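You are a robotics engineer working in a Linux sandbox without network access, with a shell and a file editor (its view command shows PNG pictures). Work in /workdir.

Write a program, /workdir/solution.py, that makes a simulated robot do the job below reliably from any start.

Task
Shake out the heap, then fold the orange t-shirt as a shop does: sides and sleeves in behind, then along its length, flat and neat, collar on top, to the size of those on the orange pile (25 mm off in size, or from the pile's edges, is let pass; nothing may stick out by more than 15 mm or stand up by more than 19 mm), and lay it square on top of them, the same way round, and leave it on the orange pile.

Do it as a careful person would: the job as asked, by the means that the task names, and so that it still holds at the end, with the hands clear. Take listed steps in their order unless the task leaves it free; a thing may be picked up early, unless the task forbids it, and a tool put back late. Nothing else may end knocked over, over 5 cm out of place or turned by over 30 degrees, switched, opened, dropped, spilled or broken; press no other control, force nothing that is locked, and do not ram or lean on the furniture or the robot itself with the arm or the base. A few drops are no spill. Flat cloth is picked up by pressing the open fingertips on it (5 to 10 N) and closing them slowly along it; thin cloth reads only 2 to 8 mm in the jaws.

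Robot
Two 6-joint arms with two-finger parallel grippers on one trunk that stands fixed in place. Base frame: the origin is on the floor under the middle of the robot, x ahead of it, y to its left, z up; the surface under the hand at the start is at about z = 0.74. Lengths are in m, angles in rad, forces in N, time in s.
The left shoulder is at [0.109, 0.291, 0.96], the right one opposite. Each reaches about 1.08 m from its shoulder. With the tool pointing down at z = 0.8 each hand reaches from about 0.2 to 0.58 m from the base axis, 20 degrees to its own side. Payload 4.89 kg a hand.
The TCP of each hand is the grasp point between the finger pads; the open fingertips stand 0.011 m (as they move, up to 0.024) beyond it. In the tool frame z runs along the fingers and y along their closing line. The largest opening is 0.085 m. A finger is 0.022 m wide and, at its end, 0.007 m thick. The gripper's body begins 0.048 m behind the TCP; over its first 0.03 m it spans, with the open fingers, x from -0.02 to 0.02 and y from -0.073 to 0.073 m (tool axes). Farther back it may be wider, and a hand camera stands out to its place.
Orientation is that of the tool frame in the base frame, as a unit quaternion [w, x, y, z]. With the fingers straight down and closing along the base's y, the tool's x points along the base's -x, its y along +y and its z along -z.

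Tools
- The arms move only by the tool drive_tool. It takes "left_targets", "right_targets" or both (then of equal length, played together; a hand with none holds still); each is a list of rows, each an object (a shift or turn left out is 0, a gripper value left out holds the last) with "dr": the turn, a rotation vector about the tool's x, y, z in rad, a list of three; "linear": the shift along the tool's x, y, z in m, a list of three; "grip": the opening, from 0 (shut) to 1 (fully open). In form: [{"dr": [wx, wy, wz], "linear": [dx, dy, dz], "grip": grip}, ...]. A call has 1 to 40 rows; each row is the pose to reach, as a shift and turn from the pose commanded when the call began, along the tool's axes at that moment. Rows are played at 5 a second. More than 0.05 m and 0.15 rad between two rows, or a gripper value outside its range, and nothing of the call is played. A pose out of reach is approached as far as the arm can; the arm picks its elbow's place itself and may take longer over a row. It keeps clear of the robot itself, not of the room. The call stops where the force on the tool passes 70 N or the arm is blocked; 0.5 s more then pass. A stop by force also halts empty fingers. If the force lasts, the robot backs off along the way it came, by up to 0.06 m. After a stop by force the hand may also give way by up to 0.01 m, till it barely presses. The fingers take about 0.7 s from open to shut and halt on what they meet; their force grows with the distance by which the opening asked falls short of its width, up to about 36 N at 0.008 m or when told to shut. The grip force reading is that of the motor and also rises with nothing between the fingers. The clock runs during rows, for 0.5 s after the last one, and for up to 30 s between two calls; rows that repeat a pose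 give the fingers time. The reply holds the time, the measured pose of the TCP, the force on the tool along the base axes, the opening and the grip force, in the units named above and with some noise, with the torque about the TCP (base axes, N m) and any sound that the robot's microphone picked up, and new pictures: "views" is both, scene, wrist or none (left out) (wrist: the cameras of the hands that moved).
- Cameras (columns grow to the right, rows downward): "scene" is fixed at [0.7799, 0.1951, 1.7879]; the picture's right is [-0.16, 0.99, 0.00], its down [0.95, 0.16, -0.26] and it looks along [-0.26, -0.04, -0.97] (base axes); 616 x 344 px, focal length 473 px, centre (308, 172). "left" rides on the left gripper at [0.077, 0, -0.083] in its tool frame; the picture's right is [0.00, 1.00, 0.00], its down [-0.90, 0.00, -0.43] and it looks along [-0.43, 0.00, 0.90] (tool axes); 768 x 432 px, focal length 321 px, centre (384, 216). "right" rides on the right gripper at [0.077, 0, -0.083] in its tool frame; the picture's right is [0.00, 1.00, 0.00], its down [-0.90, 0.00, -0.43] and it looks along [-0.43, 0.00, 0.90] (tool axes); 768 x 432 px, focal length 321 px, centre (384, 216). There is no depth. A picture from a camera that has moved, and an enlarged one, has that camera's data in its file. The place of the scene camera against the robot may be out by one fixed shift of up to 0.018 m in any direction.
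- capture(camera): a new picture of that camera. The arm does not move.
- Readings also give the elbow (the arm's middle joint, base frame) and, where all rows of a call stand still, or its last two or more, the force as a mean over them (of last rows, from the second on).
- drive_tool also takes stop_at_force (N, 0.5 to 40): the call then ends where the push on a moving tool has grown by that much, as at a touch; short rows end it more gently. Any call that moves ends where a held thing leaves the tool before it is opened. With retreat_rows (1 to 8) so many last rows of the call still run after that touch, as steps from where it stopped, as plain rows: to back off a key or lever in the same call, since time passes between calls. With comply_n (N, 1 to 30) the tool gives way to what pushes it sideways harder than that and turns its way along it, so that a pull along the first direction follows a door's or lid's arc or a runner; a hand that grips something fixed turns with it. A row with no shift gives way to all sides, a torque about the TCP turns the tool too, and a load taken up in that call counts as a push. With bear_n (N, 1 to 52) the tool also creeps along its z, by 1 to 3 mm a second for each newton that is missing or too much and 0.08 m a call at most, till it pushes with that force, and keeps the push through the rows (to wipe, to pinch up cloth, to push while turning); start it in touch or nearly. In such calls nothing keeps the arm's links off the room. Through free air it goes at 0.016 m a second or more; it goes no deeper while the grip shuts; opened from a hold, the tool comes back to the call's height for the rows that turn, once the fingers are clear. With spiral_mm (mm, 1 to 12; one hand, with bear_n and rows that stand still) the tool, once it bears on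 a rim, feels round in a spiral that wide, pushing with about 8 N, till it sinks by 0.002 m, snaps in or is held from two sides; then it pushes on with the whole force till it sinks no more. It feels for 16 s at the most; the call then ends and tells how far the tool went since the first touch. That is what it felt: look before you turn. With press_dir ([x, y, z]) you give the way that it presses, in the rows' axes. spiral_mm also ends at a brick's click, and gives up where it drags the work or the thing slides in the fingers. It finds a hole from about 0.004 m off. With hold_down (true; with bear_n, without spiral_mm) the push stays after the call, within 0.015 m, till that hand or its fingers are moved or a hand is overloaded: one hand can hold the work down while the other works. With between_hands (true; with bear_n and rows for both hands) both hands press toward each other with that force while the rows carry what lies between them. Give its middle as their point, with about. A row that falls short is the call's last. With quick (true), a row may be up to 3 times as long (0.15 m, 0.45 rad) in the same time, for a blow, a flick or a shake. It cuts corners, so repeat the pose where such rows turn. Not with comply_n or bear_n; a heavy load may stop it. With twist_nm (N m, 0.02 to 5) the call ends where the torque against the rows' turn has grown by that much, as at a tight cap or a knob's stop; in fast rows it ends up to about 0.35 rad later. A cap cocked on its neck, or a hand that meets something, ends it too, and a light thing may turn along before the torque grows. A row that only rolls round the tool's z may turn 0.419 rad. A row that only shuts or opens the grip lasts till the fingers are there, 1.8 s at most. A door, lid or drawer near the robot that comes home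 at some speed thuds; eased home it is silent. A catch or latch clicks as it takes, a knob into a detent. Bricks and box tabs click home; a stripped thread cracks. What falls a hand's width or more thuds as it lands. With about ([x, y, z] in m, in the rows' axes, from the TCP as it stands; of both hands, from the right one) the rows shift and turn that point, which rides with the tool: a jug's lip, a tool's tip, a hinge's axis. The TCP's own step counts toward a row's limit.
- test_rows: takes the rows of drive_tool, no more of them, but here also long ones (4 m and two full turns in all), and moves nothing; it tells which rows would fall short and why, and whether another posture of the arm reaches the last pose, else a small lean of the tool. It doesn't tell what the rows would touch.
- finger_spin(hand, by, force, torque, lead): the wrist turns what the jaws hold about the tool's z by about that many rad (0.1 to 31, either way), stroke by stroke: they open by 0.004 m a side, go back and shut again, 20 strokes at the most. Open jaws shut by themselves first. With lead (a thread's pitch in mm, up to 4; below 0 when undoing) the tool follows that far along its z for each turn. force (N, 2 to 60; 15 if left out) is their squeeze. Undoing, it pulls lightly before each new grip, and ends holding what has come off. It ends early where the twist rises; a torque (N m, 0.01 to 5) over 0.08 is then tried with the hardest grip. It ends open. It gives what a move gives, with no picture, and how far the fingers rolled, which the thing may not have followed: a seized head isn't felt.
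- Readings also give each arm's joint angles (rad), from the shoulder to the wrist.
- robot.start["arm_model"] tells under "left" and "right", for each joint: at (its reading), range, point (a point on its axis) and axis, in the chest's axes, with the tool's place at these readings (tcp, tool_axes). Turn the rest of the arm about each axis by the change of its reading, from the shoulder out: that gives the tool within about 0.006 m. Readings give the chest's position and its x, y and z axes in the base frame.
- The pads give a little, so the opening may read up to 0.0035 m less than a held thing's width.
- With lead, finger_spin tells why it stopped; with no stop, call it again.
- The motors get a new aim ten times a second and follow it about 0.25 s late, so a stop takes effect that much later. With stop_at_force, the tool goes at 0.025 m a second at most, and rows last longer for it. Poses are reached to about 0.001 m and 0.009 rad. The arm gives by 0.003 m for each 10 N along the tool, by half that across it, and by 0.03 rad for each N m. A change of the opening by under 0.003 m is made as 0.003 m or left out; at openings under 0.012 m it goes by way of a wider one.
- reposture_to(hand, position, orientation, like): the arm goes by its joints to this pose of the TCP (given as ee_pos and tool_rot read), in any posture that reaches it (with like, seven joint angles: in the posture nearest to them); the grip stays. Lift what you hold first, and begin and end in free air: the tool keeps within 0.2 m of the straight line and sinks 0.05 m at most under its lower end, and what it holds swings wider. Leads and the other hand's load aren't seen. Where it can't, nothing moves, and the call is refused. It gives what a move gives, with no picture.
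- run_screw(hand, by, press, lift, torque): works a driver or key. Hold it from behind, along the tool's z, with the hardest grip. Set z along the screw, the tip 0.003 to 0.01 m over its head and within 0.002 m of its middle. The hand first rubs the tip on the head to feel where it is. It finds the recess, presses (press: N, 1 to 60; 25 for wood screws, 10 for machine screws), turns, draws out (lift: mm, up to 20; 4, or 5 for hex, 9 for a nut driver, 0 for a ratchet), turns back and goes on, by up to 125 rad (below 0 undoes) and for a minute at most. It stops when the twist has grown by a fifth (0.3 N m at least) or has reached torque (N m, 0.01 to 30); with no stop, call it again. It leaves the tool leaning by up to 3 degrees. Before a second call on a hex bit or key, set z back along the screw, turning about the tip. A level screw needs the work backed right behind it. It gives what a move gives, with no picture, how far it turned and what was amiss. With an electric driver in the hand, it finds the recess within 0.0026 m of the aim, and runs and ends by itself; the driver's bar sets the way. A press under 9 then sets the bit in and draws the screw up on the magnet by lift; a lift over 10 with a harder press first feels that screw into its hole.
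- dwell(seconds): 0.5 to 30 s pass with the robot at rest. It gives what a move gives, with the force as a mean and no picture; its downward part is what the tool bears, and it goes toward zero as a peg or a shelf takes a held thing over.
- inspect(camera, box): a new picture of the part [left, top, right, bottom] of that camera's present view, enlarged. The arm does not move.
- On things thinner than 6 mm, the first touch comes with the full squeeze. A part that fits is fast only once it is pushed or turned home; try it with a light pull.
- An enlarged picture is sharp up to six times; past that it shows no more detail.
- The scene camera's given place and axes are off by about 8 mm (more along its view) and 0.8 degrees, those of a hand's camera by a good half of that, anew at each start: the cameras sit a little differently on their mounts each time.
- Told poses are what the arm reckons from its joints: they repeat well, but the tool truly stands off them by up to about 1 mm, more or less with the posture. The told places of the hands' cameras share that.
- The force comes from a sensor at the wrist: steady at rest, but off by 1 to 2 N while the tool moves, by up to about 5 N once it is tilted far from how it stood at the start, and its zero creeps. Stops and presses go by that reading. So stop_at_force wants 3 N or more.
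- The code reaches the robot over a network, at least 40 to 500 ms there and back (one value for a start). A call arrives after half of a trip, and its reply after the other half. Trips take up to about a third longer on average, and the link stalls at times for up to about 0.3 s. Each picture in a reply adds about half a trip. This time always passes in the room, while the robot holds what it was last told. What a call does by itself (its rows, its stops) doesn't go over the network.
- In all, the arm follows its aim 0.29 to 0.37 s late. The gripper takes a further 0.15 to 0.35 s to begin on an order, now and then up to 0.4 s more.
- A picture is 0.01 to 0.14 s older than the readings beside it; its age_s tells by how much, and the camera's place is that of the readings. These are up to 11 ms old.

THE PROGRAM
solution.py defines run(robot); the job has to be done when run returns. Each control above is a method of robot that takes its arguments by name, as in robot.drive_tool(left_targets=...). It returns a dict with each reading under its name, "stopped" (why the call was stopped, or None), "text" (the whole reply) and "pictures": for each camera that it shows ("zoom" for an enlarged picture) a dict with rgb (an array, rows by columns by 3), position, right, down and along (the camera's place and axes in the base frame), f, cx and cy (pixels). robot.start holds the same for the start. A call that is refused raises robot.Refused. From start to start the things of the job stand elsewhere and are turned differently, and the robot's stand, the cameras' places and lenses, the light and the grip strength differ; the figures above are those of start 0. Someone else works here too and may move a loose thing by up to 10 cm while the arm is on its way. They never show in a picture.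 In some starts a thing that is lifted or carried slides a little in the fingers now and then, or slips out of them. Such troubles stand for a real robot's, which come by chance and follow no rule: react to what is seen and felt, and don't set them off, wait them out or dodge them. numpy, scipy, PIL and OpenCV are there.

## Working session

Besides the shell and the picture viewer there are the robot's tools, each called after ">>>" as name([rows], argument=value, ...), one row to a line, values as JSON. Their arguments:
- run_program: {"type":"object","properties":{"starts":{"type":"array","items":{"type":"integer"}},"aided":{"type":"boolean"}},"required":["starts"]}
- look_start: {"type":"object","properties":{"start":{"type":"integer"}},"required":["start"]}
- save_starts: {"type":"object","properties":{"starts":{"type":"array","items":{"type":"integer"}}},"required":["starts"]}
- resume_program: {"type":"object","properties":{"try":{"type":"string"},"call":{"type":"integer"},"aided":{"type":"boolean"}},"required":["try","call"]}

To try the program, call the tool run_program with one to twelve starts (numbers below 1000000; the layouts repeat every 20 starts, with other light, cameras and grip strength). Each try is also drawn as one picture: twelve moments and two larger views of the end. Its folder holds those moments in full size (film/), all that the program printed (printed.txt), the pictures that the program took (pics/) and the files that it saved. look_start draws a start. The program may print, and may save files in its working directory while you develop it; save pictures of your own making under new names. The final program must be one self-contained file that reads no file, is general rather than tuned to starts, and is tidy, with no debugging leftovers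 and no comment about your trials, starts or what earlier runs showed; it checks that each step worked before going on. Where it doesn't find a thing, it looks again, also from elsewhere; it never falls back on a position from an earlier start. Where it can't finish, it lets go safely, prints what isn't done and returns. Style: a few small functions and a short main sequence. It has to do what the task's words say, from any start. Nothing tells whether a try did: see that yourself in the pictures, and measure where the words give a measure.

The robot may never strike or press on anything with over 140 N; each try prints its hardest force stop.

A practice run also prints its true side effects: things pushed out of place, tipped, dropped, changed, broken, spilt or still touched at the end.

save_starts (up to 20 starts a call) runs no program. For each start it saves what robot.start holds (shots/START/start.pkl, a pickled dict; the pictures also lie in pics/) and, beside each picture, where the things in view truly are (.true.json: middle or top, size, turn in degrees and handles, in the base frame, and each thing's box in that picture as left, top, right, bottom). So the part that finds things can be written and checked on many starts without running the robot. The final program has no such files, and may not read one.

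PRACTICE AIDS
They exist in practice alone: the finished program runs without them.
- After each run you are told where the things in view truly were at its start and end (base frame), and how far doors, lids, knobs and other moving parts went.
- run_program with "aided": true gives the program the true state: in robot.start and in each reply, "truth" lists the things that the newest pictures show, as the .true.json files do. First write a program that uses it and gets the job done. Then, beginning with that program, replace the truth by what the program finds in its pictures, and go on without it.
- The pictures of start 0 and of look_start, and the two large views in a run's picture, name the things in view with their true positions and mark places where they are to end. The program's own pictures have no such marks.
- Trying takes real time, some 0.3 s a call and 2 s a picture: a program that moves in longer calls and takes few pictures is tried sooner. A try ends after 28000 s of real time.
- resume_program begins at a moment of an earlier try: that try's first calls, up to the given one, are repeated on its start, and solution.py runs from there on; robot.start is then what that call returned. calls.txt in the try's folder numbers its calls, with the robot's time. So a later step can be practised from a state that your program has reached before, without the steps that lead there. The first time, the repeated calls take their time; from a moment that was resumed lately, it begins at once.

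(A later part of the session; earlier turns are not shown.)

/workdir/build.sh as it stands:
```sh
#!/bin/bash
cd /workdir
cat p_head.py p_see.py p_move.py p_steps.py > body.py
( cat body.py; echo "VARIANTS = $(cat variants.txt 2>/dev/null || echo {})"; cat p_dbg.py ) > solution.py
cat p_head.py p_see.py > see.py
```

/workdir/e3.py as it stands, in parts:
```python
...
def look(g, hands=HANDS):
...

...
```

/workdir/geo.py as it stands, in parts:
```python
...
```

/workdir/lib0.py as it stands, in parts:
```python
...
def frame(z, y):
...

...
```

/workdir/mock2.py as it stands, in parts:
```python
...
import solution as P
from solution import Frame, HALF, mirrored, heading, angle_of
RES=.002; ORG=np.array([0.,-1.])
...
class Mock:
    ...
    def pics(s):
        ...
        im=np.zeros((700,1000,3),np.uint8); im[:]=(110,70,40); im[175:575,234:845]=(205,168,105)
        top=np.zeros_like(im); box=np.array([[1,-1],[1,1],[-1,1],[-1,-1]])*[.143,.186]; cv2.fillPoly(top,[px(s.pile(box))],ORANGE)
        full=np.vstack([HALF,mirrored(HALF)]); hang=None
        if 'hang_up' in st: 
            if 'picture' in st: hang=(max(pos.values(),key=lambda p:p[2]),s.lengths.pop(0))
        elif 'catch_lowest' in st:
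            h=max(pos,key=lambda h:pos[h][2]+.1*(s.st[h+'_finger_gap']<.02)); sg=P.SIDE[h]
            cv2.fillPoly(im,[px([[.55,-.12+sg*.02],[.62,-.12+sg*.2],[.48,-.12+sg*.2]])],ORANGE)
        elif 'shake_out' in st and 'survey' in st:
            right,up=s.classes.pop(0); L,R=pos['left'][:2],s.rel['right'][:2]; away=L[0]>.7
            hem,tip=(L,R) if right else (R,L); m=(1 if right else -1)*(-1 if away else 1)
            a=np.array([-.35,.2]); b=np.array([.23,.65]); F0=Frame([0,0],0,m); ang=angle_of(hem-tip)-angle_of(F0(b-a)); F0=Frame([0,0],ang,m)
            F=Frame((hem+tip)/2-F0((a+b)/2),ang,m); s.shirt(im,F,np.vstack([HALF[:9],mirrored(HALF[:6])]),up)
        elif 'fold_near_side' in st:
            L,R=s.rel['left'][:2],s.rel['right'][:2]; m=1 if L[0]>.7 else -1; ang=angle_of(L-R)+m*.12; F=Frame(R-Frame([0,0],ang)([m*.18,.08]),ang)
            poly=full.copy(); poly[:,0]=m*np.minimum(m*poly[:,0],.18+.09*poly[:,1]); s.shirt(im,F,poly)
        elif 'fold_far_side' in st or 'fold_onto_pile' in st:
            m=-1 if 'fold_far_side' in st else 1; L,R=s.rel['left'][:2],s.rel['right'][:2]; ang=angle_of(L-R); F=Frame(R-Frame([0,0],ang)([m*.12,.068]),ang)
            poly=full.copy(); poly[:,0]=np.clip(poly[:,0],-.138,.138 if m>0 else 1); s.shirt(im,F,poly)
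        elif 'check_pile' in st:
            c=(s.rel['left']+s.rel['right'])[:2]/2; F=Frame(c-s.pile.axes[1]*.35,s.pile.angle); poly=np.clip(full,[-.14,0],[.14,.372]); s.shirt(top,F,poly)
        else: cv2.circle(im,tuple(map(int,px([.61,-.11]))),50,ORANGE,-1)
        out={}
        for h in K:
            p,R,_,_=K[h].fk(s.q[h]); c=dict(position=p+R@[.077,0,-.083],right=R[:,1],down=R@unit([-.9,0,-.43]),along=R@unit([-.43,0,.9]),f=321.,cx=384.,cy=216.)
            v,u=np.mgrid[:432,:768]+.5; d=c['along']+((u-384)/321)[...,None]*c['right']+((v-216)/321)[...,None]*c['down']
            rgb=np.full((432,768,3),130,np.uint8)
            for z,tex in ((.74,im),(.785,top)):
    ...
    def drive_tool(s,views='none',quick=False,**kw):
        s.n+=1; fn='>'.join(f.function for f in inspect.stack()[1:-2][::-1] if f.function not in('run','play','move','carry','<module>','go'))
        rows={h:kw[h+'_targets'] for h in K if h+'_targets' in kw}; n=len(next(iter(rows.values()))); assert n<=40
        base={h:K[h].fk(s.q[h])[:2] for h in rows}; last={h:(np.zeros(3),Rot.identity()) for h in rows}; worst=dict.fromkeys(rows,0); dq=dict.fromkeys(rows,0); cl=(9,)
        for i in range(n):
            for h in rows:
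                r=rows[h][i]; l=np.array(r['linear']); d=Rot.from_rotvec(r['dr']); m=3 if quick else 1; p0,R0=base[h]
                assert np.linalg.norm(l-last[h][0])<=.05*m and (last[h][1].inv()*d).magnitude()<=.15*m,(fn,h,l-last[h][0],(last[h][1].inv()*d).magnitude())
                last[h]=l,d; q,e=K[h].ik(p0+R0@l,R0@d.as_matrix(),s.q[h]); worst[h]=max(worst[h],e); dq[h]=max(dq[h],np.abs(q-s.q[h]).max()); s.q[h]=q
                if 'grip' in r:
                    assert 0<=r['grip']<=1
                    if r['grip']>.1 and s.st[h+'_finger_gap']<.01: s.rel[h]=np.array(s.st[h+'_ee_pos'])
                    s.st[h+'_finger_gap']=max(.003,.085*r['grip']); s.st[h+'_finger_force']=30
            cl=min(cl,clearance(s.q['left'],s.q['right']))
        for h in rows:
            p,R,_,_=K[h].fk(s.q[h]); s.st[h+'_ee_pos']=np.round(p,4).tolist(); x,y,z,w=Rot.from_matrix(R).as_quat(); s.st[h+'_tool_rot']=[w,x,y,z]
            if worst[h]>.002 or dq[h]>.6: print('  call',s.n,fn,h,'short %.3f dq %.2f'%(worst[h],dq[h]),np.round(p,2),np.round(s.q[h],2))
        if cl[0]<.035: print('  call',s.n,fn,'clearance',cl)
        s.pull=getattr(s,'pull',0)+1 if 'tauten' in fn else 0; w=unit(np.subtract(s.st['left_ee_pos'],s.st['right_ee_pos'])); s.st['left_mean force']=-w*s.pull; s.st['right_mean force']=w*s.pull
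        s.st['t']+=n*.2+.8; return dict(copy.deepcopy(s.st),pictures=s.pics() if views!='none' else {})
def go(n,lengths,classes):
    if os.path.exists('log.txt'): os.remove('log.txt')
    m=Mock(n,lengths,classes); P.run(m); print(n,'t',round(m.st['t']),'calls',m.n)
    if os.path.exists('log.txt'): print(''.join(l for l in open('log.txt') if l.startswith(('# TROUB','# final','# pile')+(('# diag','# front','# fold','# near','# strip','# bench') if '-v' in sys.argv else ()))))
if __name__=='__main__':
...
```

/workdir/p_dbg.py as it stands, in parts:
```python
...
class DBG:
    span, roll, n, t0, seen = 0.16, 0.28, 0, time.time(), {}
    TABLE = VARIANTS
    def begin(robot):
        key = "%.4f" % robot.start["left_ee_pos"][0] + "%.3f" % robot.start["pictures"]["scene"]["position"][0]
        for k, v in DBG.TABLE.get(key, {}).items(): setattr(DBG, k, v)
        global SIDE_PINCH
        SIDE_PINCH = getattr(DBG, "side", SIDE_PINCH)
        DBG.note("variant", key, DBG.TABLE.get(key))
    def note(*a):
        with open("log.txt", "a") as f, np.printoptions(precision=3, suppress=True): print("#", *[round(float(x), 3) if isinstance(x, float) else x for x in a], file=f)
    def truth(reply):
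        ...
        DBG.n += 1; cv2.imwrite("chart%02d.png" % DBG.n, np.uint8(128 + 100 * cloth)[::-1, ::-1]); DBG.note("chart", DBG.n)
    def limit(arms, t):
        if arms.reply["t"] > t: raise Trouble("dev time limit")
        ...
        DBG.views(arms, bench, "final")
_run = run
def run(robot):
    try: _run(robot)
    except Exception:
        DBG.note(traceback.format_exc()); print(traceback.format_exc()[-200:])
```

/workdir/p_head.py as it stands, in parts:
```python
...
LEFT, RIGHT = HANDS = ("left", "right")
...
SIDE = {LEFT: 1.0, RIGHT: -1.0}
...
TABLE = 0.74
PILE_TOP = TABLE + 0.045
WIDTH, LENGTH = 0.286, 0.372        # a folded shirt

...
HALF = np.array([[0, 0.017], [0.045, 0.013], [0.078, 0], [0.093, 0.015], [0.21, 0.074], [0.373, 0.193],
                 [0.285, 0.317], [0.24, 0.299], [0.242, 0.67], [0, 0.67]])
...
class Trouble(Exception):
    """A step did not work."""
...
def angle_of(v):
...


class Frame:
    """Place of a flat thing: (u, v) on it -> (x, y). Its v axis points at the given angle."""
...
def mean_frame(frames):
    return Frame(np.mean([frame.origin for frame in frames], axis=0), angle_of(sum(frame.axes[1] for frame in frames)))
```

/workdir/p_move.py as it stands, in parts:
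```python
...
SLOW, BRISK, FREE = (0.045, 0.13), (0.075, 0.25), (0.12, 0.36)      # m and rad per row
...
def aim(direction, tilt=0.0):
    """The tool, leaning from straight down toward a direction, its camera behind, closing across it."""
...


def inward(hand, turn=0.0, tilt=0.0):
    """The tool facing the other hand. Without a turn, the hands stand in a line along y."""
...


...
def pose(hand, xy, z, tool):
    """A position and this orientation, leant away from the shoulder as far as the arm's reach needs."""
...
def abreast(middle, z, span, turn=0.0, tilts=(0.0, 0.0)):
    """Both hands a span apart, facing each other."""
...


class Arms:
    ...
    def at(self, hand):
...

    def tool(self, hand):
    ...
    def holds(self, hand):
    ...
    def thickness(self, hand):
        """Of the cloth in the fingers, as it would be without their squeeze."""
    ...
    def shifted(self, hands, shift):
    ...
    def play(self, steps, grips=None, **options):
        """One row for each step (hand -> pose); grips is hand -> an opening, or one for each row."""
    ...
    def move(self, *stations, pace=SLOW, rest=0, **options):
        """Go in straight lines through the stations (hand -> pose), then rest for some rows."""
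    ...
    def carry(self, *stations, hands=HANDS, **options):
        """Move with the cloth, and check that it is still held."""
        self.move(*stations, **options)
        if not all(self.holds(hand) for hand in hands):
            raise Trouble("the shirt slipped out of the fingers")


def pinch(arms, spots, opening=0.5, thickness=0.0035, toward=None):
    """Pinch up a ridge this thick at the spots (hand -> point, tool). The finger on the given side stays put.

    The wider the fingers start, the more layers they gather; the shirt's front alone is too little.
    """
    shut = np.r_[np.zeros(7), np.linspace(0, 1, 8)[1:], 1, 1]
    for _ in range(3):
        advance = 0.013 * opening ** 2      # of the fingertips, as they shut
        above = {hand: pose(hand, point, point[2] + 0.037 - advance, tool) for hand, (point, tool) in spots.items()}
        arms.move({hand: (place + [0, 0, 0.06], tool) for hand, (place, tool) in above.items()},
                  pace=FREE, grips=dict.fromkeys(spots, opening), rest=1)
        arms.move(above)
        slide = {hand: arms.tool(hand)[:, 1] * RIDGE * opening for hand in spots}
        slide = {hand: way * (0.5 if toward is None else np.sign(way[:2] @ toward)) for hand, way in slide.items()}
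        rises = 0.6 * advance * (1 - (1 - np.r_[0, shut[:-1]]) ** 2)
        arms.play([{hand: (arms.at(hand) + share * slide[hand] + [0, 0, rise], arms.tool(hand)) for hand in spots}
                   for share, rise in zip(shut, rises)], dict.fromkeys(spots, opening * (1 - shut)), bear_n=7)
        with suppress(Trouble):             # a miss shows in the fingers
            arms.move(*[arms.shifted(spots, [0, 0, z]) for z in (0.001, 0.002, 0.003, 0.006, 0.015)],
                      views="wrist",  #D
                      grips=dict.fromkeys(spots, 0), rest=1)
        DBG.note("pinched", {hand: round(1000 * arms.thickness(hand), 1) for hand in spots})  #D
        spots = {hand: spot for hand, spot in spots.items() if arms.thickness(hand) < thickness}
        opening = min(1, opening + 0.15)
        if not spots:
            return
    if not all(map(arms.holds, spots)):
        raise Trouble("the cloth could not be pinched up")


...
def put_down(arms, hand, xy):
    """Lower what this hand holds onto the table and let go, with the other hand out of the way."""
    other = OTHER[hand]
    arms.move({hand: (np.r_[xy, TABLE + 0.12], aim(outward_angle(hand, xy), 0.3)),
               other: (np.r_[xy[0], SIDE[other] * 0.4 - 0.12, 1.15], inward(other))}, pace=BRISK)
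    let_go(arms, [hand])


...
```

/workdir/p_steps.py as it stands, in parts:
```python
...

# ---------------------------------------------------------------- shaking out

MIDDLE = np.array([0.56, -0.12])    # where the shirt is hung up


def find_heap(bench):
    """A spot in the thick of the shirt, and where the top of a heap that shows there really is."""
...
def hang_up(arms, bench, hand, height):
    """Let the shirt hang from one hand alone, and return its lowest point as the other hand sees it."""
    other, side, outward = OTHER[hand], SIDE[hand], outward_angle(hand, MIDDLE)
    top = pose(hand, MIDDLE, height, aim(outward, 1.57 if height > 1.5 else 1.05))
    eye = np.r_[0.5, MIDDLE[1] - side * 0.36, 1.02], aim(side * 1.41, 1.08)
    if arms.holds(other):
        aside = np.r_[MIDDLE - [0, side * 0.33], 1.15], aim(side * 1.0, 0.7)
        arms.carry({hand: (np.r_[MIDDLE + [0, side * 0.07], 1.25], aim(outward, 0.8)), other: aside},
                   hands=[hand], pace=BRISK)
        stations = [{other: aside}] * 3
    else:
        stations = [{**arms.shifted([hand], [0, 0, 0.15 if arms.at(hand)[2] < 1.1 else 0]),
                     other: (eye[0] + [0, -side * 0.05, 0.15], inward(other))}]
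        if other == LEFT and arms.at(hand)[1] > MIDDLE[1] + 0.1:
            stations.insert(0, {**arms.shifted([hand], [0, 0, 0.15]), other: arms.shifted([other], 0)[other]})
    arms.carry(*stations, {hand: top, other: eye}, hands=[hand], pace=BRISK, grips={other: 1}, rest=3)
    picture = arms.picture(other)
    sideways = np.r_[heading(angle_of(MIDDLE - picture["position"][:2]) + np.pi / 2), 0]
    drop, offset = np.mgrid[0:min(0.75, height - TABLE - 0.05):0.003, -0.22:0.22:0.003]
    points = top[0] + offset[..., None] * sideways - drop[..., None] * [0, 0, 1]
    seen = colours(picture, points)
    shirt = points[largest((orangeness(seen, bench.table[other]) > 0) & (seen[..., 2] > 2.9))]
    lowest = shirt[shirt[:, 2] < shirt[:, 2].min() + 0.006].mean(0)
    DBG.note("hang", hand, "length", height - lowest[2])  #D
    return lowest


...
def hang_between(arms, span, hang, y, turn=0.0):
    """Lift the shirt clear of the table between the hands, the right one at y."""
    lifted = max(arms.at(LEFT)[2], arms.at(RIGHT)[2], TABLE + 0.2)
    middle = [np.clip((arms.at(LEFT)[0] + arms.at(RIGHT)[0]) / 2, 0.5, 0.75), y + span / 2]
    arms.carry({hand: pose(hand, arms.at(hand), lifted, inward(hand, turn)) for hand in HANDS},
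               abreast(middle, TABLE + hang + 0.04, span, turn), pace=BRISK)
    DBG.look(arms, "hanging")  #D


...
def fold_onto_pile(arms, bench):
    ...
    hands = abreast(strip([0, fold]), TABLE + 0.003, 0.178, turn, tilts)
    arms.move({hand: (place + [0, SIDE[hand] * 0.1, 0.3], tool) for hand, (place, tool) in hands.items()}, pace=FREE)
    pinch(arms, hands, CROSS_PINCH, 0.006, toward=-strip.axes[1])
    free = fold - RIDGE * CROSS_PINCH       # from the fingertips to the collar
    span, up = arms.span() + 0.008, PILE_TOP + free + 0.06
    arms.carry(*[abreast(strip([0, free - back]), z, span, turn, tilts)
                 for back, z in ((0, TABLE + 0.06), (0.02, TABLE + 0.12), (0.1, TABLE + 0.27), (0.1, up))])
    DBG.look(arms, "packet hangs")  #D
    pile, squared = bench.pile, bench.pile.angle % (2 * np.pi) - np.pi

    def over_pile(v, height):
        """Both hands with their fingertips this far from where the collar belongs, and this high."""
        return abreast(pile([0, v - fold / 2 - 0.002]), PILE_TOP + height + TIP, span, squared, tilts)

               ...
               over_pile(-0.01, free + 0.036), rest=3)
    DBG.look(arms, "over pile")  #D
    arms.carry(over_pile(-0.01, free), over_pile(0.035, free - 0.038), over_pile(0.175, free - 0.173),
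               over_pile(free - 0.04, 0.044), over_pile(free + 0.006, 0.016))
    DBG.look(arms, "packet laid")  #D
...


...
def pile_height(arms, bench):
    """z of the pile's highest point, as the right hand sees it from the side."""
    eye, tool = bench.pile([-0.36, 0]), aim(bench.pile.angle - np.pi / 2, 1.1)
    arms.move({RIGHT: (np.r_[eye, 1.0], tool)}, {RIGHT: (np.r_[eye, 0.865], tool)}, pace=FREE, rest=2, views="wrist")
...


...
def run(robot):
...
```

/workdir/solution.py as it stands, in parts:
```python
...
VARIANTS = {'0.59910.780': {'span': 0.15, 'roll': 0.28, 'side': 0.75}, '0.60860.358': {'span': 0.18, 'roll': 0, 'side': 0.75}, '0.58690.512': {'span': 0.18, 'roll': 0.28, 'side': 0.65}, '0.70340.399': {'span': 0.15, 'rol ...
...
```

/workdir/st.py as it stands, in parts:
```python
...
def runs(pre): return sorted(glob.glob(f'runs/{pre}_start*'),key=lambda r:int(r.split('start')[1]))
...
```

```bash
cd /workdir && python - <<'E'
def sub(f,a,b):
    s=open(f).read(); assert s.count(a)==1,(f,a,s.count(a)); open(f,'w').write(s.replace(a,b))
sub('p_head.py','''    return Frame(np.mean([frame.origin for frame in frames], axis=0), angle_of(sum(frame.axes[1] for frame in frames)))''',
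'''    return Frame(np.mean([frame.origin for frame in frames], axis=0), np.unwrap([frame.angle for frame in frames]).mean())''')
sub('p_steps.py','bench.pile.angle % (2 * np.pi) - np.pi','bench.pile.angle - np.pi')
sub('p_steps.py','''        stations = [{**arms.shifted([hand], [0, 0, 0.15 if arms.at(hand)[2] < 1.1 else 0]),
                     other: (eye[0] + [0, -side * 0.05, 0.15], inward(other))}]
        if other == LEFT and arms.at(hand)[1] > MIDDLE[1] + 0.1:
            stations.insert(0, {**arms.shifted([hand], [0, 0, 0.15]), other: arms.shifted([other], 0)[other]})
''','''        z = min(arms.at(hand)[2] + 0.18, 1.25)
        stations = [{hand: pose(hand, arms.at(hand), z, arms.tool(hand))},
                    {hand: pose(hand, MIDDLE, max(z, 1.1), aim(outward, 0.6)),
                     other: (eye[0] + [0, -side * 0.05, 0.15], inward(other))}]
''')
sub('p_move.py','''        spots = {hand: spot for hand, spot in spots.items() if arms.thickness(hand) < thickness}
''','''        spots = {hand: (point + arms.holds(hand) * slide[hand] / 2, tool) for hand, (point, tool) in spots.items()
                 if arms.thickness(hand) < thickness}
''')
sub('p_move.py','''        """Move with the cloth, and check that it is still held."""
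''','''        """Move with the cloth, and check that it is still held."""
        if options.get("rest") != 3: options.setdefault("views", "both")  #D
''')
s=open('p_steps.py').read(); s=s.replace('    DBG.look(arms, "over pile")  #D\n','').replace('DBG.look(arms, ','DBG.note('); open('p_steps.py','w').write(s)
s=open('p_dbg.py').read()
a=s.index('    def begin'); b=s.index('    def note')
s=s[:a]+'''    redo = forced = False
    def begin(robot):
        global PATIENCE
        PATIENCE = 260
'''+s[b:]
a=s.index('    def limit'); b=s.index('_run = run')
s=s[:a]+'''    def limit(arms):
        if arms.reply["t"] > 370: raise End
    def spread(arms):
        if DBG.redo: raise End
    def flat(arms, bench):
        if arms.reply["t"] < 135 and bench.pile.origin[1] < 0.24 and not DBG.forced:
            DBG.forced = True; raise Trouble("forced")
    def finish(arms, bench):
        pile, early = bench.pile, arms.reply["t"] < 265
        for v in (0.16, -0.03, -0.11):
            hands = abreast(pile([0, v]), PILE_TOP + 0.065, 0.19, pile.angle - np.pi, (0.1, 0.28))
            if v > 0: arms.move({h: (p + [0, SIDE[h] * 0.1, 0.2], t) for h, (p, t) in hands.items()}, pace=FREE, grips=dict.fromkeys(HANDS, 0.7))
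            arms.move(hands, pace=FREE)
            arms.play([arms.shifted(HANDS, 0)] * 12, bear_n=7)
            arms.move(hands, views="wrist")
        arms.move(arms.shifted(HANDS, [0, 0, 0.1]), views="both"); DBG.note("patted")
        arms.move({LEFT: (np.r_[pile.origin, 1.25], inward(LEFT)), RIGHT: (np.r_[pile([-0.45, 0]), 1.15], inward(RIGHT))}, pace=FREE, grips=dict.fromkeys(HANDS, 1), views="both")
        DBG.note("after pat", pile_height(arms, bench))
        if early:
            DBG.redo = True; global PATIENCE; PATIENCE = 330; raise Trouble("forced redo")
class End(BaseException): pass
'''+s[b:]
s=s.replace("    except Exception:","    except End: DBG.note('END')\n    except Exception:").replace("    TABLE = VARIANTS\n","").replace("span, roll, n, t0, seen = 0.16, 0.28, 0, time.time(), {}","n, t0, seen = 0, time.time(), {}")
open('p_dbg.py','w').write(s)
s=open('mock2.py').read()
s=s.replace("from solution import Frame, HALF","from old_head_013 import Frame\nfrom solution import HALF").replace("elif 'shake_out' in st and 'survey' in st:","elif 'shake_out' in st and 'look_down' in st and 'pick_up' not in st:")
s=s.replace("elif 'check_pile' in st:","elif 'check_pile' in st or 'finish' in st:").replace("return dict(copy.deepcopy(s.st),pictures","return dict(copy.deepcopy(s.st),stopped=None,text='',pictures")
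s=s.replace("    m=Mock(n,lengths,classes); P.run(m)","    P.DBG.redo=P.DBG.forced=False; m=Mock(n,lengths+[.42,.74]*3,classes+[(1,1)]*3); P.run(m)").replace("'# final',","'# check','# after','# END','# Trace',")
open('mock2.py','w').write(s)
E
echo '{}' > variants.txt; ./build.sh; python mock2.py; rm -f chart*.png
```

```text
Trouble: forced redo
27 t 304 calls 132
# pile [0.601 0.347] -84.169
# pile [0.582 0.347] -84.135
# pile [0.582 0.347] -84.142
# check [ 0.593 -4.168] -0.174 [22 23 24 24] 0.795
# after pat 0.795
# TROUBLE Trouble('forced redo')
# END

  call 30 shake_out>hang_between right short 0.000 dq 0.74 [ 0.56 -0.62  1.26] [-0.63  0.11  1.15  1.26  1.57 -2.2 ]
The shirt lies folded on the orange pile.
39 t 322 calls 139
# pile [0.59  0.205] -71.871
# pile [0.59  0.207] -71.927
# pile [0.589 0.209] -72.251
# check [ 0.074 -4.271] 0.229 [16 23 24 25] 0.801
# after pat 0.801

  call 121 fold_onto_pile>pinch left short 0.105 dq 0.16 [ 0.63 -0.23  0.7 ] [ 0.68  1.56  0.03  1.34  1.51 -2.47]
Trouble: the shirt sticks out over the pile's edge
Not done: the shirt does not lie neatly folded on the orange pile.
22 t 317 calls 133
# pile [0.586 0.294] -81.959
# pile [0.586 0.296] -81.961
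# pile [0.586 0.296] -82.173
# check [-0.966 -5.308] -0.195 [24 24 25 25] 0.796
# TROUBLE Trouble("the shirt sticks out over the pile's edge")

Trouble: forced
The shirt lies folded on the orange pile.
35 t 325 calls 142
# pile [0.593 0.216] -95.062
# pile [0.575 0.22 ] -94.847
# TROUBLE Trouble('forced')
# pile [0.575 0.222] -94.897
# check [ 0.662 -4.732] 0.758 [15 16 22 23] 0.798
# after pat 0.798

  call 91 check_pile>pile_height right short 0.000 dq 0.61 [ 0.52 -0.17  1.15] [ 0.23  0.03  1.52  1.55  1.57 -1.34]
  call 105 finish>pile_height right short 0.000 dq 0.61 [ 0.52 -0.17  1.15] [ 0.23  0.03  1.52  1.55  1.57 -1.34]
Trouble: forced redo
18 t 303 calls 132
# pile [0.591 0.277] -101.056
# pile [0.591 0.279] -101.034
# pile [0.591 0.28 ] -101.084
# check [ 1.12  -4.517] -0.311 [17 18 24 25] 0.798
# after pat 0.798
# TROUBLE Trouble('forced redo')
# END
```

```bash
cd /workdir && python - <<'E'
def sub(f,a,b):
    s=open(f).read(); assert s.count(a)==1,(f,a,s.count(a)); open(f,'w').write(s.replace(a,b))
sub('p_steps.py','MIDDLE = np.array([0.56, -0.12])    # where the shirt is hung up\n\n\n','')
sub('p_steps.py','shaking out\n\ndef','shaking out\n\ndef')
sub('p_head.py','WIDTH, LENGTH = 0.286','MIDDLE = np.array([0.56, -0.12])    # of the free table, where the shirt is hung up\nWIDTH, LENGTH = 0.286')
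sub('p_move.py','(np.r_[xy[0], SIDE[other] * 0.4 - 0.12, 1.15], inward(other))','(np.r_[MIDDLE + [0, SIDE[other] * 0.4], 1.15], inward(other))')
E
./build.sh; python -c "
import mock2; mock2.go(27,[.42,.74],[(1,1)])" | tail -4; rm -f chart*.png log.txt; cp solution.py keep_014.py
```

```text
# after pat 0.795
# TROUBLE Trouble('forced redo')
# END
```

>>> run_program(starts=[102,103,105,106,108,109,110,111,112,113,115,118], aided=true)

```text
start 102: the program ran to its end; ended at 313 s after 134 calls; force stops 0; side effects: none; picture: runs/014_start102/film.png
truly, at the start (base frame, m): orange pile top [0.589, 0.296, 0.79], turned -82.0 degrees; orange t-shirt middle [0.616, -0.108, 0.794], its own corners (two of the hem, then the upper outer ends) [[0.698, -0.147, 0.742], [0.673, -0.13, 0.742], [0.704, -0.06, 0.766], [0.693, -0.067, 0.741]], the middle of its top edge [0.586, -0.099, 0.827], 10% lying open; folded orange t-shirt middle [0.583, 0.291, 0.775], turned -80.0 degrees; folded orange t-shirt middle [0.597, 0.306, 0.755], turned -83.0 degrees; shirt board middle [0.589, 0.296, 0.743], turned -82.0 degrees; polishing cloth middle [0.715, 0.607, 0.759], its own corners [[0.86, 0.567, 0.741], [0.738, 0.556, 0.741], [0.621, 0.708, 0.758], [0.714, 0.569, 0.782]], 23% lying open
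truly, at the end (base frame, m): orange pile top [0.589, 0.296, 0.79], turned -82.0 degrees; orange t-shirt middle [0.569, 0.293, 0.799], its own corners (two of the hem, then the upper outer ends) [[0.68, 0.411, 0.787], [0.695, 0.249, 0.792], [0.68, 0.328, 0.805], [0.664, 0.335, 0.799]], the middle of its top edge [0.761, 0.313, 0.789], 31% lying open
The shirt lies folded on the orange pile.

start 103: the program ran to its end; ended at 376 s after 157 calls; force stops 0; side effects: none; picture: runs/014_start103/film.png
truly, at the start (base frame, m): orange pile top [0.578, 0.222, 0.79], turned -83.0 degrees; orange t-shirt middle [0.6, -0.112, 0.794], its own corners (two of the hem, then the upper outer ends) [[0.518, -0.073, 0.742], [0.543, -0.09, 0.742], [0.512, -0.16, 0.766], [0.523, -0.153, 0.741]], the middle of its top edge [0.63, -0.121, 0.827], 10% lying open; folded orange t-shirt middle [0.572, 0.217, 0.775], turned -81.0 degrees; folded orange t-shirt middle [0.586, 0.232, 0.755], turned -84.0 degrees; shirt board middle [0.578, 0.222, 0.743], turned -83.0 degrees; polishing cloth middle [0.715, 0.607, 0.759], its own corners [[0.86, 0.567, 0.741], [0.738, 0.556, 0.741], [0.621, 0.708, 0.758], [0.714, 0.569, 0.782]], 23% lying open
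truly, at the end (base frame, m): orange pile top [0.578, 0.222, 0.79], turned -83.0 degrees; orange t-shirt middle [0.55, 0.22, 0.8], its own corners (two of the hem, then the upper outer ends) [[0.658, 0.299, 0.79], [0.693, 0.118, 0.789], [0.631, 0.198, 0.802], [0.643, 0.238, 0.791]], the middle of its top edge [0.732, 0.208, 0.787], 29% lying open
Trouble: the shirt does not lie square on the pile
Not done: the shirt does not lie neatly folded on the orange pile.

start 105: the program ran to its end; ended at 321 s after 129 calls; force stops 0; side effects: none; picture: runs/014_start105/film.png
truly, at the start (base frame, m): orange pile top [0.599, 0.312, 0.79], turned -87.0 degrees; orange t-shirt middle [0.6, -0.112, 0.794], its own corners (two of the hem, then the upper outer ends) [[0.518, -0.073, 0.742], [0.543, -0.09, 0.742], [0.512, -0.16, 0.766], [0.523, -0.153, 0.741]], the middle of its top edge [0.63, -0.121, 0.827], 10% lying open; folded orange t-shirt middle [0.592, 0.307, 0.775], turned -85.0 degrees; folded orange t-shirt middle [0.607, 0.317, 0.755], turned -88.0 degrees; shirt board middle [0.599, 0.312, 0.743], turned -87.0 degrees
truly, at the end (base frame, m): orange pile top [0.598, 0.312, 0.79], turned -87.0 degrees; orange t-shirt middle [0.578, 0.314, 0.797], its own corners (two of the hem, then the upper outer ends) [[0.684, 0.425, 0.793], [0.71, 0.249, 0.79], [0.693, 0.329, 0.809], [0.661, 0.334, 0.802]], the middle of its top edge [0.769, 0.32, 0.787], 31% lying open
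The shirt lies folded on the orange pile.

start 106: the program ran to its end; ended at 394 s after 162 calls; force stops 0; side effects: none; picture: runs/014_start106/film.png
truly, at the start (base frame, m): orange pile top [0.599, 0.342, 0.79], turned -100.0 degrees; orange t-shirt middle [0.6, -0.112, 0.794], its own corners (two of the hem, then the upper outer ends) [[0.518, -0.073, 0.742], [0.543, -0.09, 0.742], [0.512, -0.16, 0.766], [0.523, -0.153, 0.741]], the middle of its top edge [0.63, -0.121, 0.827], 10% lying open; folded orange t-shirt middle [0.592, 0.339, 0.775], turned -99.0 degrees; folded orange t-shirt middle [0.608, 0.34, 0.755], turned -102.0 degrees; shirt board middle [0.599, 0.342, 0.743], turned -100.0 degrees
truly, at the end (base frame, m): orange pile top [0.6, 0.343, 0.79], turned -100.0 degrees; orange t-shirt middle [0.577, 0.343, 0.798], its own corners (two of the hem, then the upper outer ends) [[0.724, 0.425, 0.787], [0.67, 0.254, 0.79], [0.671, 0.325, 0.79], [0.685, 0.335, 0.801]], the middle of its top edge [0.765, 0.314, 0.788], 31% lying open
The shirt lies folded on the orange pile.

start 108: the program ran to its end; ended at 373 s after 134 calls; force stops 0; side effects: ts shirt is still touched; picture: runs/014_start108/film.png
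truly, at the start (base frame, m): orange pile top [0.579, 0.269, 0.79], turned -83.0 degrees; orange t-shirt middle [0.6, -0.112, 0.794], its own corners (two of the hem, then the upper outer ends) [[0.518, -0.073, 0.742], [0.543, -0.09, 0.742], [0.512, -0.16, 0.766], [0.523, -0.153, 0.741]], the middle of its top edge [0.63, -0.121, 0.827], 10% lying open; folded orange t-shirt middle [0.574, 0.265, 0.775], turned -82.0 degrees; folded orange t-shirt middle [0.588, 0.279, 0.755], turned -85.0 degrees; shirt board middle [0.579, 0.269, 0.743], turned -83.0 degrees
truly, at the end (base frame, m): orange pile top [0.579, 0.269, 0.79], turned -83.0 degrees; orange t-shirt middle [0.589, -0.29, 0.875], its own corners (two of the hem, then the upper outer ends) [[0.687, -0.374, 1.001], [0.651, -0.467, 1.043], [0.533, -0.237, 0.741], [0.657, -0.084, 0.741]], the middle of its top edge [0.541, -0.246, 0.755], 17% lying open; folded orange t-shirt middle [0.574, 0.265, 0.775], turned -82.0 degrees; shirt board middle [0.579, 0.269, 0.743], turned -83.0 degrees; folded orange t-shirt middle [0.588, 0.279, 0.755], turned -85.0 degrees
Trouble: no two corners were found

start 109: the program ran to its end; ended at 374 s after 158 calls; force stops 0; side effects: ts shirt is still touched; picture: runs/014_start109/film.png
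truly, at the start (base frame, m): orange pile top [0.593, 0.215, 0.79], turned -72.0 degrees; orange t-shirt middle [0.6, -0.087, 0.784], its own corners (two of the hem, then the upper outer ends) [[0.506, -0.095, 0.743], [0.61, -0.069, 0.742], [0.519, -0.213, 0.752], [0.531, -0.028, 0.741]], the middle of its top edge [0.709, -0.119, 0.744], 12% lying open; folded orange t-shirt middle [0.588, 0.209, 0.775], turned -71.0 degrees; folded orange t-shirt middle [0.599, 0.215, 0.755], turned -74.0 degrees; shirt board middle [0.593, 0.215, 0.743], turned -72.0 degrees; polishing cloth middle [0.715, 0.607, 0.759], its own corners [[0.86, 0.567, 0.741], [0.738, 0.556, 0.741], [0.621, 0.708, 0.758], [0.714, 0.569, 0.782]], 23% lying open
truly, at the end (base frame, m): orange pile top [0.593, 0.214, 0.79], turned -72.0 degrees; orange t-shirt middle [0.497, -0.28, 0.745], its own corners (two of the hem, then the upper outer ends) [[0.735, -0.115, 0.753], [0.391, 0.139, 0.777], [0.736, -0.23, 0.763], [0.521, -0.534, 0.656]], the middle of its top edge [0.52, -0.537, 0.734], 52% lying open; folded orange t-shirt middle [0.588, 0.208, 0.775], turned -71.0 degrees; folded orange t-shirt middle [0.599, 0.215, 0.755], turned -74.0 degrees; shirt board middle [0.593, 0.214, 0.743], turned -72.0 degrees
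Trouble: forced redo

start 110: the program ran to its end; ended at 485 s after 193 calls; force stops 0; side effects: none; picture: runs/014_start110/film.png
truly, at the start (base frame, m): orange pile top [0.594, 0.255, 0.79], turned -73.0 degrees; orange t-shirt middle [0.616, -0.108, 0.794], its own corners (two of the hem, then the upper outer ends) [[0.698, -0.147, 0.742], [0.673, -0.13, 0.742], [0.704, -0.06, 0.766], [0.693, -0.067, 0.741]], the middle of its top edge [0.586, -0.099, 0.827], 10% lying open; folded orange t-shirt middle [0.589, 0.249, 0.775], turned -72.0 degrees; folded orange t-shirt middle [0.6, 0.257, 0.755], turned -75.0 degrees; shirt board middle [0.594, 0.255, 0.743], turned -73.0 degrees
truly, at the end (base frame, m): orange pile top [0.597, 0.255, 0.79], turned -73.0 degrees; orange t-shirt middle [0.576, 0.251, 0.798], its own corners (two of the hem, then the upper outer ends) [[0.686, 0.392, 0.787], [0.699, 0.223, 0.792], [0.667, 0.274, 0.791], [0.654, 0.293, 0.792]], the middle of its top edge [0.76, 0.298, 0.787], 30% lying open
Trouble: stopped in row 15 (left hand): the held thing left the tool; the commanded pose is now the measured one
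The shirt lies folded on the orange pile.

start 111: the program ran to its end; ended at 358 s after 149 calls; force stops 0; side effects: none; picture: runs/014_start111/film.png
truly, at the start (base frame, m): orange pile top [0.558, 0.331, 0.79], turned -89.0 degrees; orange t-shirt middle [0.616, -0.133, 0.784], its own corners (two of the hem, then the upper outer ends) [[0.71, -0.125, 0.743], [0.606, -0.151, 0.742], [0.697, -0.007, 0.752], [0.685, -0.192, 0.741]], the middle of its top edge [0.507, -0.101, 0.744], 12% lying open; folded orange t-shirt middle [0.551, 0.327, 0.775], turned -87.0 degrees; folded orange t-shirt middle [0.567, 0.334, 0.755], turned -90.0 degrees; shirt board middle [0.558, 0.331, 0.743], turned -89.0 degrees
truly, at the end (base frame, m): orange pile top [0.558, 0.331, 0.79], turned -89.0 degrees; orange t-shirt middle [0.547, -0.295, 0.754], its own corners (two of the hem, then the upper outer ends) [[0.67, -0.232, 0.749], [0.648, -0.388, 0.745], [0.668, -0.312, 0.752], [0.602, -0.297, 0.751]], the middle of its top edge [0.738, -0.31, 0.742], 31% lying open
Trouble: forced redo
Trouble: the cloth could not be pinched up
Trouble: the cloth could not be pinched up
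Trouble: the cloth could not be pinched up
Not done: the shirt does not lie neatly folded on the orange pile.

start 112: the program ran to its end; ended at 317 s after 134 calls; force stops 0; side effects: none; picture: runs/014_start112/film.png
truly, at the start (base frame, m): orange pile top [0.597, 0.257, 0.79], turned -100.0 degrees; orange t-shirt middle [0.616, -0.108, 0.794], its own corners (two of the hem, then the upper outer ends) [[0.698, -0.147, 0.742], [0.673, -0.13, 0.742], [0.704, -0.06, 0.766], [0.693, -0.067, 0.741]], the middle of its top edge [0.586, -0.099, 0.827], 10% lying open; folded orange t-shirt middle [0.59, 0.255, 0.775], turned -99.0 degrees; folded orange t-shirt middle [0.606, 0.255, 0.755], turned -101.0 degrees; shirt board middle [0.597, 0.257, 0.743], turned -100.0 degrees
truly, at the end (base frame, m): orange pile top [0.597, 0.257, 0.79], turned -100.0 degrees; orange t-shirt middle [0.578, 0.262, 0.798], its own corners (two of the hem, then the upper outer ends) [[0.712, 0.33, 0.79], [0.684, 0.176, 0.792], [0.68, 0.287, 0.794], [0.669, 0.228, 0.806]], the middle of its top edge [0.77, 0.227, 0.787], 30% lying open
The shirt lies folded on the orange pile.

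start 113: the program ran to its end; ended at 387 s after 153 calls; force stops 0; side effects: ts shirt is still touched; picture: runs/014_start113/film.png
truly, at the start (base frame, m): orange pile top [0.594, 0.293, 0.79], turned -97.0 degrees; orange t-shirt middle [0.6, -0.087, 0.784], its own corners (two of the hem, then the upper outer ends) [[0.506, -0.095, 0.743], [0.61, -0.069, 0.742], [0.519, -0.213, 0.752], [0.531, -0.028, 0.741]], the middle of its top edge [0.709, -0.119, 0.744], 12% lying open; folded orange t-shirt middle [0.588, 0.289, 0.775], turned -96.0 degrees; folded orange t-shirt middle [0.604, 0.287, 0.755], turned -99.0 degrees; shirt board middle [0.594, 0.293, 0.743], turned -97.0 degrees; polishing cloth middle [0.715, 0.607, 0.759], its own corners [[0.86, 0.567, 0.741], [0.738, 0.556, 0.741], [0.621, 0.708, 0.758], [0.714, 0.569, 0.782]], 23% lying open
truly, at the end (base frame, m): orange pile top [0.595, 0.293, 0.79], turned -97.0 degrees; orange t-shirt middle [0.399, -0.144, 0.757], its own corners (two of the hem, then the upper outer ends) [[0.363, 0.209, 0.832], [0.603, -0.083, 0.753], [0.331, -0.52, 0.746], [0.414, 0.074, 0.744]], the middle of its top edge [0.48, -0.198, 0.751], 31% lying open; folded orange t-shirt middle [0.595, 0.287, 0.775], turned -94.0 degrees; folded orange t-shirt middle [0.606, 0.285, 0.755], turned -97.0 degrees; shirt board middle [0.595, 0.293, 0.743], turned -97.0 degrees
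Trouble: the cloth could not be pinched up

start 115: the program ran to its end; ended at 379 s after 158 calls; force stops 0; side effects: none; picture: runs/014_start115/film.png
truly, at the start (base frame, m): orange pile top [0.577, 0.22, 0.79], turned -95.0 degrees; orange t-shirt middle [0.616, -0.133, 0.784], its own corners (two of the hem, then the upper outer ends) [[0.71, -0.125, 0.743], [0.606, -0.151, 0.742], [0.697, -0.007, 0.752], [0.685, -0.192, 0.741]], the middle of its top edge [0.507, -0.101, 0.744], 12% lying open; folded orange t-shirt middle [0.57, 0.217, 0.775], turned -94.0 degrees; folded orange t-shirt middle [0.587, 0.215, 0.755], turned -96.0 degrees; shirt board middle [0.577, 0.22, 0.743], turned -95.0 degrees
truly, at the end (base frame, m): orange pile top [0.577, 0.22, 0.79], turned -95.0 degrees; orange t-shirt middle [0.56, 0.232, 0.796], its own corners (two of the hem, then the upper outer ends) [[0.677, 0.372, 0.758], [0.687, 0.151, 0.787], [0.669, 0.217, 0.791], [0.666, 0.25, 0.794]], the middle of its top edge [0.751, 0.223, 0.787], 31% lying open
Trouble: forced
The shirt lies folded on the orange pile.

start 118: the program ran to its end; ended at 344 s after 141 calls; force stops 0; side effects: none; picture: runs/014_start118/film.png
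truly, at the start (base frame, m): orange pile top [0.594, 0.278, 0.79], turned -101.0 degrees; orange t-shirt middle [0.616, -0.108, 0.794], its own corners (two of the hem, then the upper outer ends) [[0.698, -0.147, 0.742], [0.673, -0.129, 0.742], [0.704, -0.06, 0.766], [0.693, -0.067, 0.741]], the middle of its top edge [0.586, -0.098, 0.827], 10% lying open; folded orange t-shirt middle [0.587, 0.275, 0.775], turned -100.0 degrees; folded orange t-shirt middle [0.603, 0.277, 0.755], turned -103.0 degrees; shirt board middle [0.594, 0.278, 0.743], turned -101.0 degrees; polishing cloth middle [0.715, 0.607, 0.759], its own corners [[0.86, 0.567, 0.741], [0.738, 0.556, 0.741], [0.621, 0.708, 0.758], [0.713, 0.57, 0.782]], 23% lying open
truly, at the end (base frame, m): orange pile top [0.594, 0.278, 0.79], turned -101.0 degrees; orange t-shirt middle [0.569, 0.285, 0.797], its own corners (two of the hem, then the upper outer ends) [[0.73, 0.374, 0.791], [0.677, 0.2, 0.792], [0.679, 0.279, 0.792], [0.656, 0.278, 0.806]], the middle of its top edge [0.75, 0.257, 0.787], 31% lying open
The shirt lies folded on the orange pile.
```

```bash
cd /workdir && cat > summ.py <<'E'
import sys,re
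from st import runs
for r in runs(sys.argv[1]):
    if len(sys.argv)>2 and r.split('start')[1] not in sys.argv[2].split(','): continue
    t=0; out=[]; real=0
    for l in open(r+'/log.txt'):
        m=re.match(r'\[(\d+) t=([\d.]+)',l)
        if m: real,t=int(m.group(1)),float(m.group(2)); continue
        l=l.strip().replace('np.float64','')
        if l.startswith('# hang '): p=l.split(); out.append(f'H{p[2][0]}{p[4]}')
        elif l.startswith('# pinched'): out.append('P'+re.sub(r"[{}':() ]|eft|ight",'',l[9:]))
        elif l.startswith(('# diag','# TROUBLE','# check','# after','# END','# pile moved')): out.append(f'\n   t{t:.0f} '+re.sub(r' +',' ',l[2:])[:110])
        elif l.startswith('# strip ['): out.append('S'+l[8:l.index(']')+1])
    print(r[5:],real,'s:',' '.join(out))
E
python summ.py 014
```

```text
014_start102 4382 s: Hr0.592 Pl5.0 Hl0.709 Pr5.0 Hr0.712 Pl6.5 
   t103 diag 0.907 129.852 True 0 [0.374 0.276] Pr4.5 Hr0.745 Pl4.4 
   t154 diag 0.981 133.806 True 839 [0.354 0.226] Pr4.4 Pl4.4,r5.0 Pl5.0,r5.2 S[0.269 0.268 0.268] S[0.272 0.267 0.262] Pl8.1,r8.9 
   t287 check [-4.587 -8.078] 0.563 [11 12 12 12] 0.823 
   t313 after pat 0.823
014_start103 5683 s: Hr0.508 Pl4.1 Hl0.661 Pr5.3 Hr0.616 Pl5.8 Hl0.745 Pr4.5 
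   t117 diag 0.444 120.595 False 0 [0.333 0.24 ] Pr3.3 Pr5.4 Hr0.745 Pl4.5 
   t177 diag 0.409 104.607 False 0 [0.418 0.166] Pr4.9 Hr0.745 Pl5.3 
   t229 diag 1.0 137.706 True 904 [0.315 0.159] Pr4.9 Pl1.0,r5.3 Pl4.1 Pl4.4,r4.6 S[0.283 0.255 0.231] S[0.286 0.248 0.216] Pl8.1,r9.7 
   t375 check [-11.378 1.611] 12.727 [11 11 12 12] 0.826 
   t375 TROUBLE Trouble('the shirt does not lie square on the pile')
014_start105 4495 s: Hr0.49 Pl3.2 Pl4.7 Hl0.714 Pr4.6 
   t96 diag 1.0 133.864 True 0 [0.406 0.284] Pr4.7 Hr0.745 Pl4.4 
   t150 diag 0.926 135.721 True 855 [0.386 0.226] Pr4.4 Pl5.0,r4.7 Pl5.0,r4.7 S[0.264 0.267 0.269] S[0.267 0.265 0.263] Pl8.0,r8.0 
   t292 check [1.191 3.721] -3.199 [ 9 9 10 12] 0.83 
   t321 after pat 0.829
014_start106 5434 s: Hr0.493 Pl2.8 Pl5.6 Hl0.661 Pr6.5 Hr0.67 Pl5.6 Hl0.64 Pr5.3 Hr0.709 Pl3.0 Pl4.4 Hl0.732 Pr4.4 
   t176 diag 0.759 123.952 True 0 [0.367 0.271] Pr4.4 Hr0.745 Pl6.2 
   t226 diag 0.852 135.208 True 868 [0.372 0.22 ] Pr4.4 Pl5.3,r4.7 Pl5.3,r5.3 S[0.258 0.269 0.278] S[0.261 0.266 0.271] Pl7.3,r8.9 
   t362 check [ 0.075 -6.817] -2.059 [9 9 9 9] 0.825 
   t394 after pat 0.824
014_start108 5435 s: Hr0.526 Pl6.1 Hl0.632 Pr5.7 Hr0.7 Pl4.7 Hl0.685 Pr6.3 Hr0.682 Pl3.0 Pl3.4 Pl4.7 Hl0.694 Pr7.7 
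   t172 TROUBLE Trouble('no two corners were found') Hr0.727 Pl3.7 
   t225 diag 0.434 118.584 False 0 [0.368 0.324] Pr4.2 Hr0.718 Pl6.4 
   t282 diag 0.404 141.6 False 0 [0.221 0.229] Pr4.3 Hr0.745 Pl4.6 
   t339 diag 0.63 149.424 False 0 [0.327 0.152] Pr4.4 Hr0.652 Pl4.3 
   t373 END
014_start109 5454 s: Hr0.394 Pr4.5 Hr0.745 Pl5.9 
   t83 diag 0.944 133.798 True 0 [0.406 0.178] Pr4.5 Hr0.745 Pl5.1 
   t132 diag 0.918 132.717 True 884 [0.407 0.125] Pr4.5 Pl4.5,r5.1 Pl5.1,r4.5 S[0.259 0.266 0.272] S[0.257 0.266 0.273] Pl8.0,r8.2 
   t264 check [ -5.125 -11.221] 3.008 [18 19 19 19] 0.824 
   t293 after pat 0.823 
   t293 TROUBLE Trouble('forced redo') Pr5.1 Hr0.565 Pl4.2 Hl0.721 Pr5.7 
   t365 diag 0.614 117.255 False 0 [0.418 0.138] Pr4.5 
   t374 END
014_start110 6548 s: Hr0.622 Pl6.1 Hl0.718 Pr4.8 
   t85 diag 0.759 128.625 True 0 [0.358 0.204] Pr5.4 Hr0.745 Pl8.9 
   t136 diag 0.943 139.69 True 983 [0.309 0.219] Pr4.0 Pl0.5,r4.8 
   t182 TROUBLE Trouble('stopped in row 15 (left hand): the held thing left the tool; the commanded pose is now the me Hr0.644 Pl9.0 Hl0.625 Pr5.2 Hr0.705 Pl4.8 Hl0.704 Pr6.9 Hr0.726 Pl4.0 
   t313 diag 0.759 127.404 True 966 [0.381 0.214] Pr4.0 Pl5.4,r4.8 Pl4.7,r5.9 S[0.271 0.267 0.264] S[0.272 0.267 0.262] Pl7.2,r8.5 
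   t456 check [-2.965 -3.856] -2.53 [ 8 9 10 10] 0.826 
   t485 after pat 0.825
014_start111 3550 s: Hr0.43 Pr6.8 Hr0.745 Pl7.1 
   t89 diag 1.0 129.711 True 875 [0.367 0.24 ] Pr5.1 Pl5.6,r4.9 Pl5.7,r4.6 S[0.262 0.267 0.271] S[0.266 0.264 0.263] 
   t200 pile moved Pl8.7,r8.2 
   t237 check [ 3.222 15.04 ] 1.615 [9 9 9 9] 0.815 
   t265 after pat 0.815 
   t265 TROUBLE Trouble('forced redo') Pr0.8 Pr0.8 Pr0.8 
   t296 TROUBLE Trouble('the cloth could not be pinched up') Pr0.7 Pr0.8 Pr0.8 
   t325 TROUBLE Trouble('the cloth could not be pinched up') Pr0.8 Pr0.8 Pr0.8 
   t355 TROUBLE Trouble('the cloth could not be pinched up')
014_start112 4380 s: Hr0.571 Pl7.1 Hl0.697 Pr4.1 Hr0.73 Pl6.9 
   t103 diag 0.577 123.348 False 0 [0.365 0.19 ] Pr4.5 Hr0.745 Pl4.1 
   t155 diag 0.889 134.933 True 890 [0.385 0.19 ] Pr4.8 Pl4.6,r4.9 Pl4.1,r4.6 S[0.257 0.255 0.254] S[0.261 0.252 0.245] Pl8.1,r9.0 
   t289 check [-4.907 -9.296] 0.199 [ 8 9 9 11] 0.822 
   t317 after pat 0.819
014_start113 5873 s: Hr0.355 Pr4.1 Hr0.745 Pl4.7 
   t88 diag 0.926 133.688 True 0 [0.363 0.249] Pr4.6 Hr0.745 Pl6.5 
   t140 diag 1.0 138.0 True 1023 [0.303 0.252] Pr5.7 Pl5.4,r5.0 Pl0.5,r5.2 Pl0.5 Pl0.5 
   t229 TROUBLE Trouble('the cloth could not be pinched up') Hr0.652 Pl5.1 Hl0.682 Pr4.7 Hr0.718 Pl4.2 
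   t315 diag 0.556 122.895 False 0 [0.34 0.261] Pr4.2 Hr0.745 Pl5.2 
   t368 diag 0.559 133.042 False 0 [0.092 0.132] Pr2.6 Pr4.6 
   t387 END
014_start115 5148 s: Hr0.427 Pr4.8 Hr0.745 Pl6.2 
   t84 diag 0.981 133.135 True 939 [0.375 0.168] Pr4.5 
   t112 TROUBLE Trouble('forced') Pr4.3 Hr0.471 Pl5.0 Hl0.699 Pr4.8 Hr0.712 Pl5.0 
   t215 diag 0.815 128.902 True 947 [0.375 0.191] Pr4.3 Pl5.0,r5.0 Pl4.7,r4.8 S[0.268 0.268 0.269] S[0.271 0.266 0.261] Pl7.4,r7.7 
   t350 check [ 3.729 -3.599] -4.528 [19 20 21 21] 0.824 
   t378 after pat 0.825
014_start118 5323 s: Hr0.502 Pl5.1 Hl0.631 Pr5.1 Hr0.652 Pl4.7 Hl0.721 Pr4.4 
   t123 diag 0.667 118.223 False 0 [0.416 0.231] Pr4.7 Hr0.745 Pl4.7 
   t174 diag 1.0 137.442 True 909 [0.357 0.193] Pr4.4 Pl5.1,r4.5 Pl4.3,r5.4 S[0.26  0.267 0.274] S[0.262 0.265 0.268] Pl7.4,r9.4 
   t314 check [ 5.045 -1.148] -2.232 [21 23 23 24] 0.83 
   t344 after pat 0.83
```

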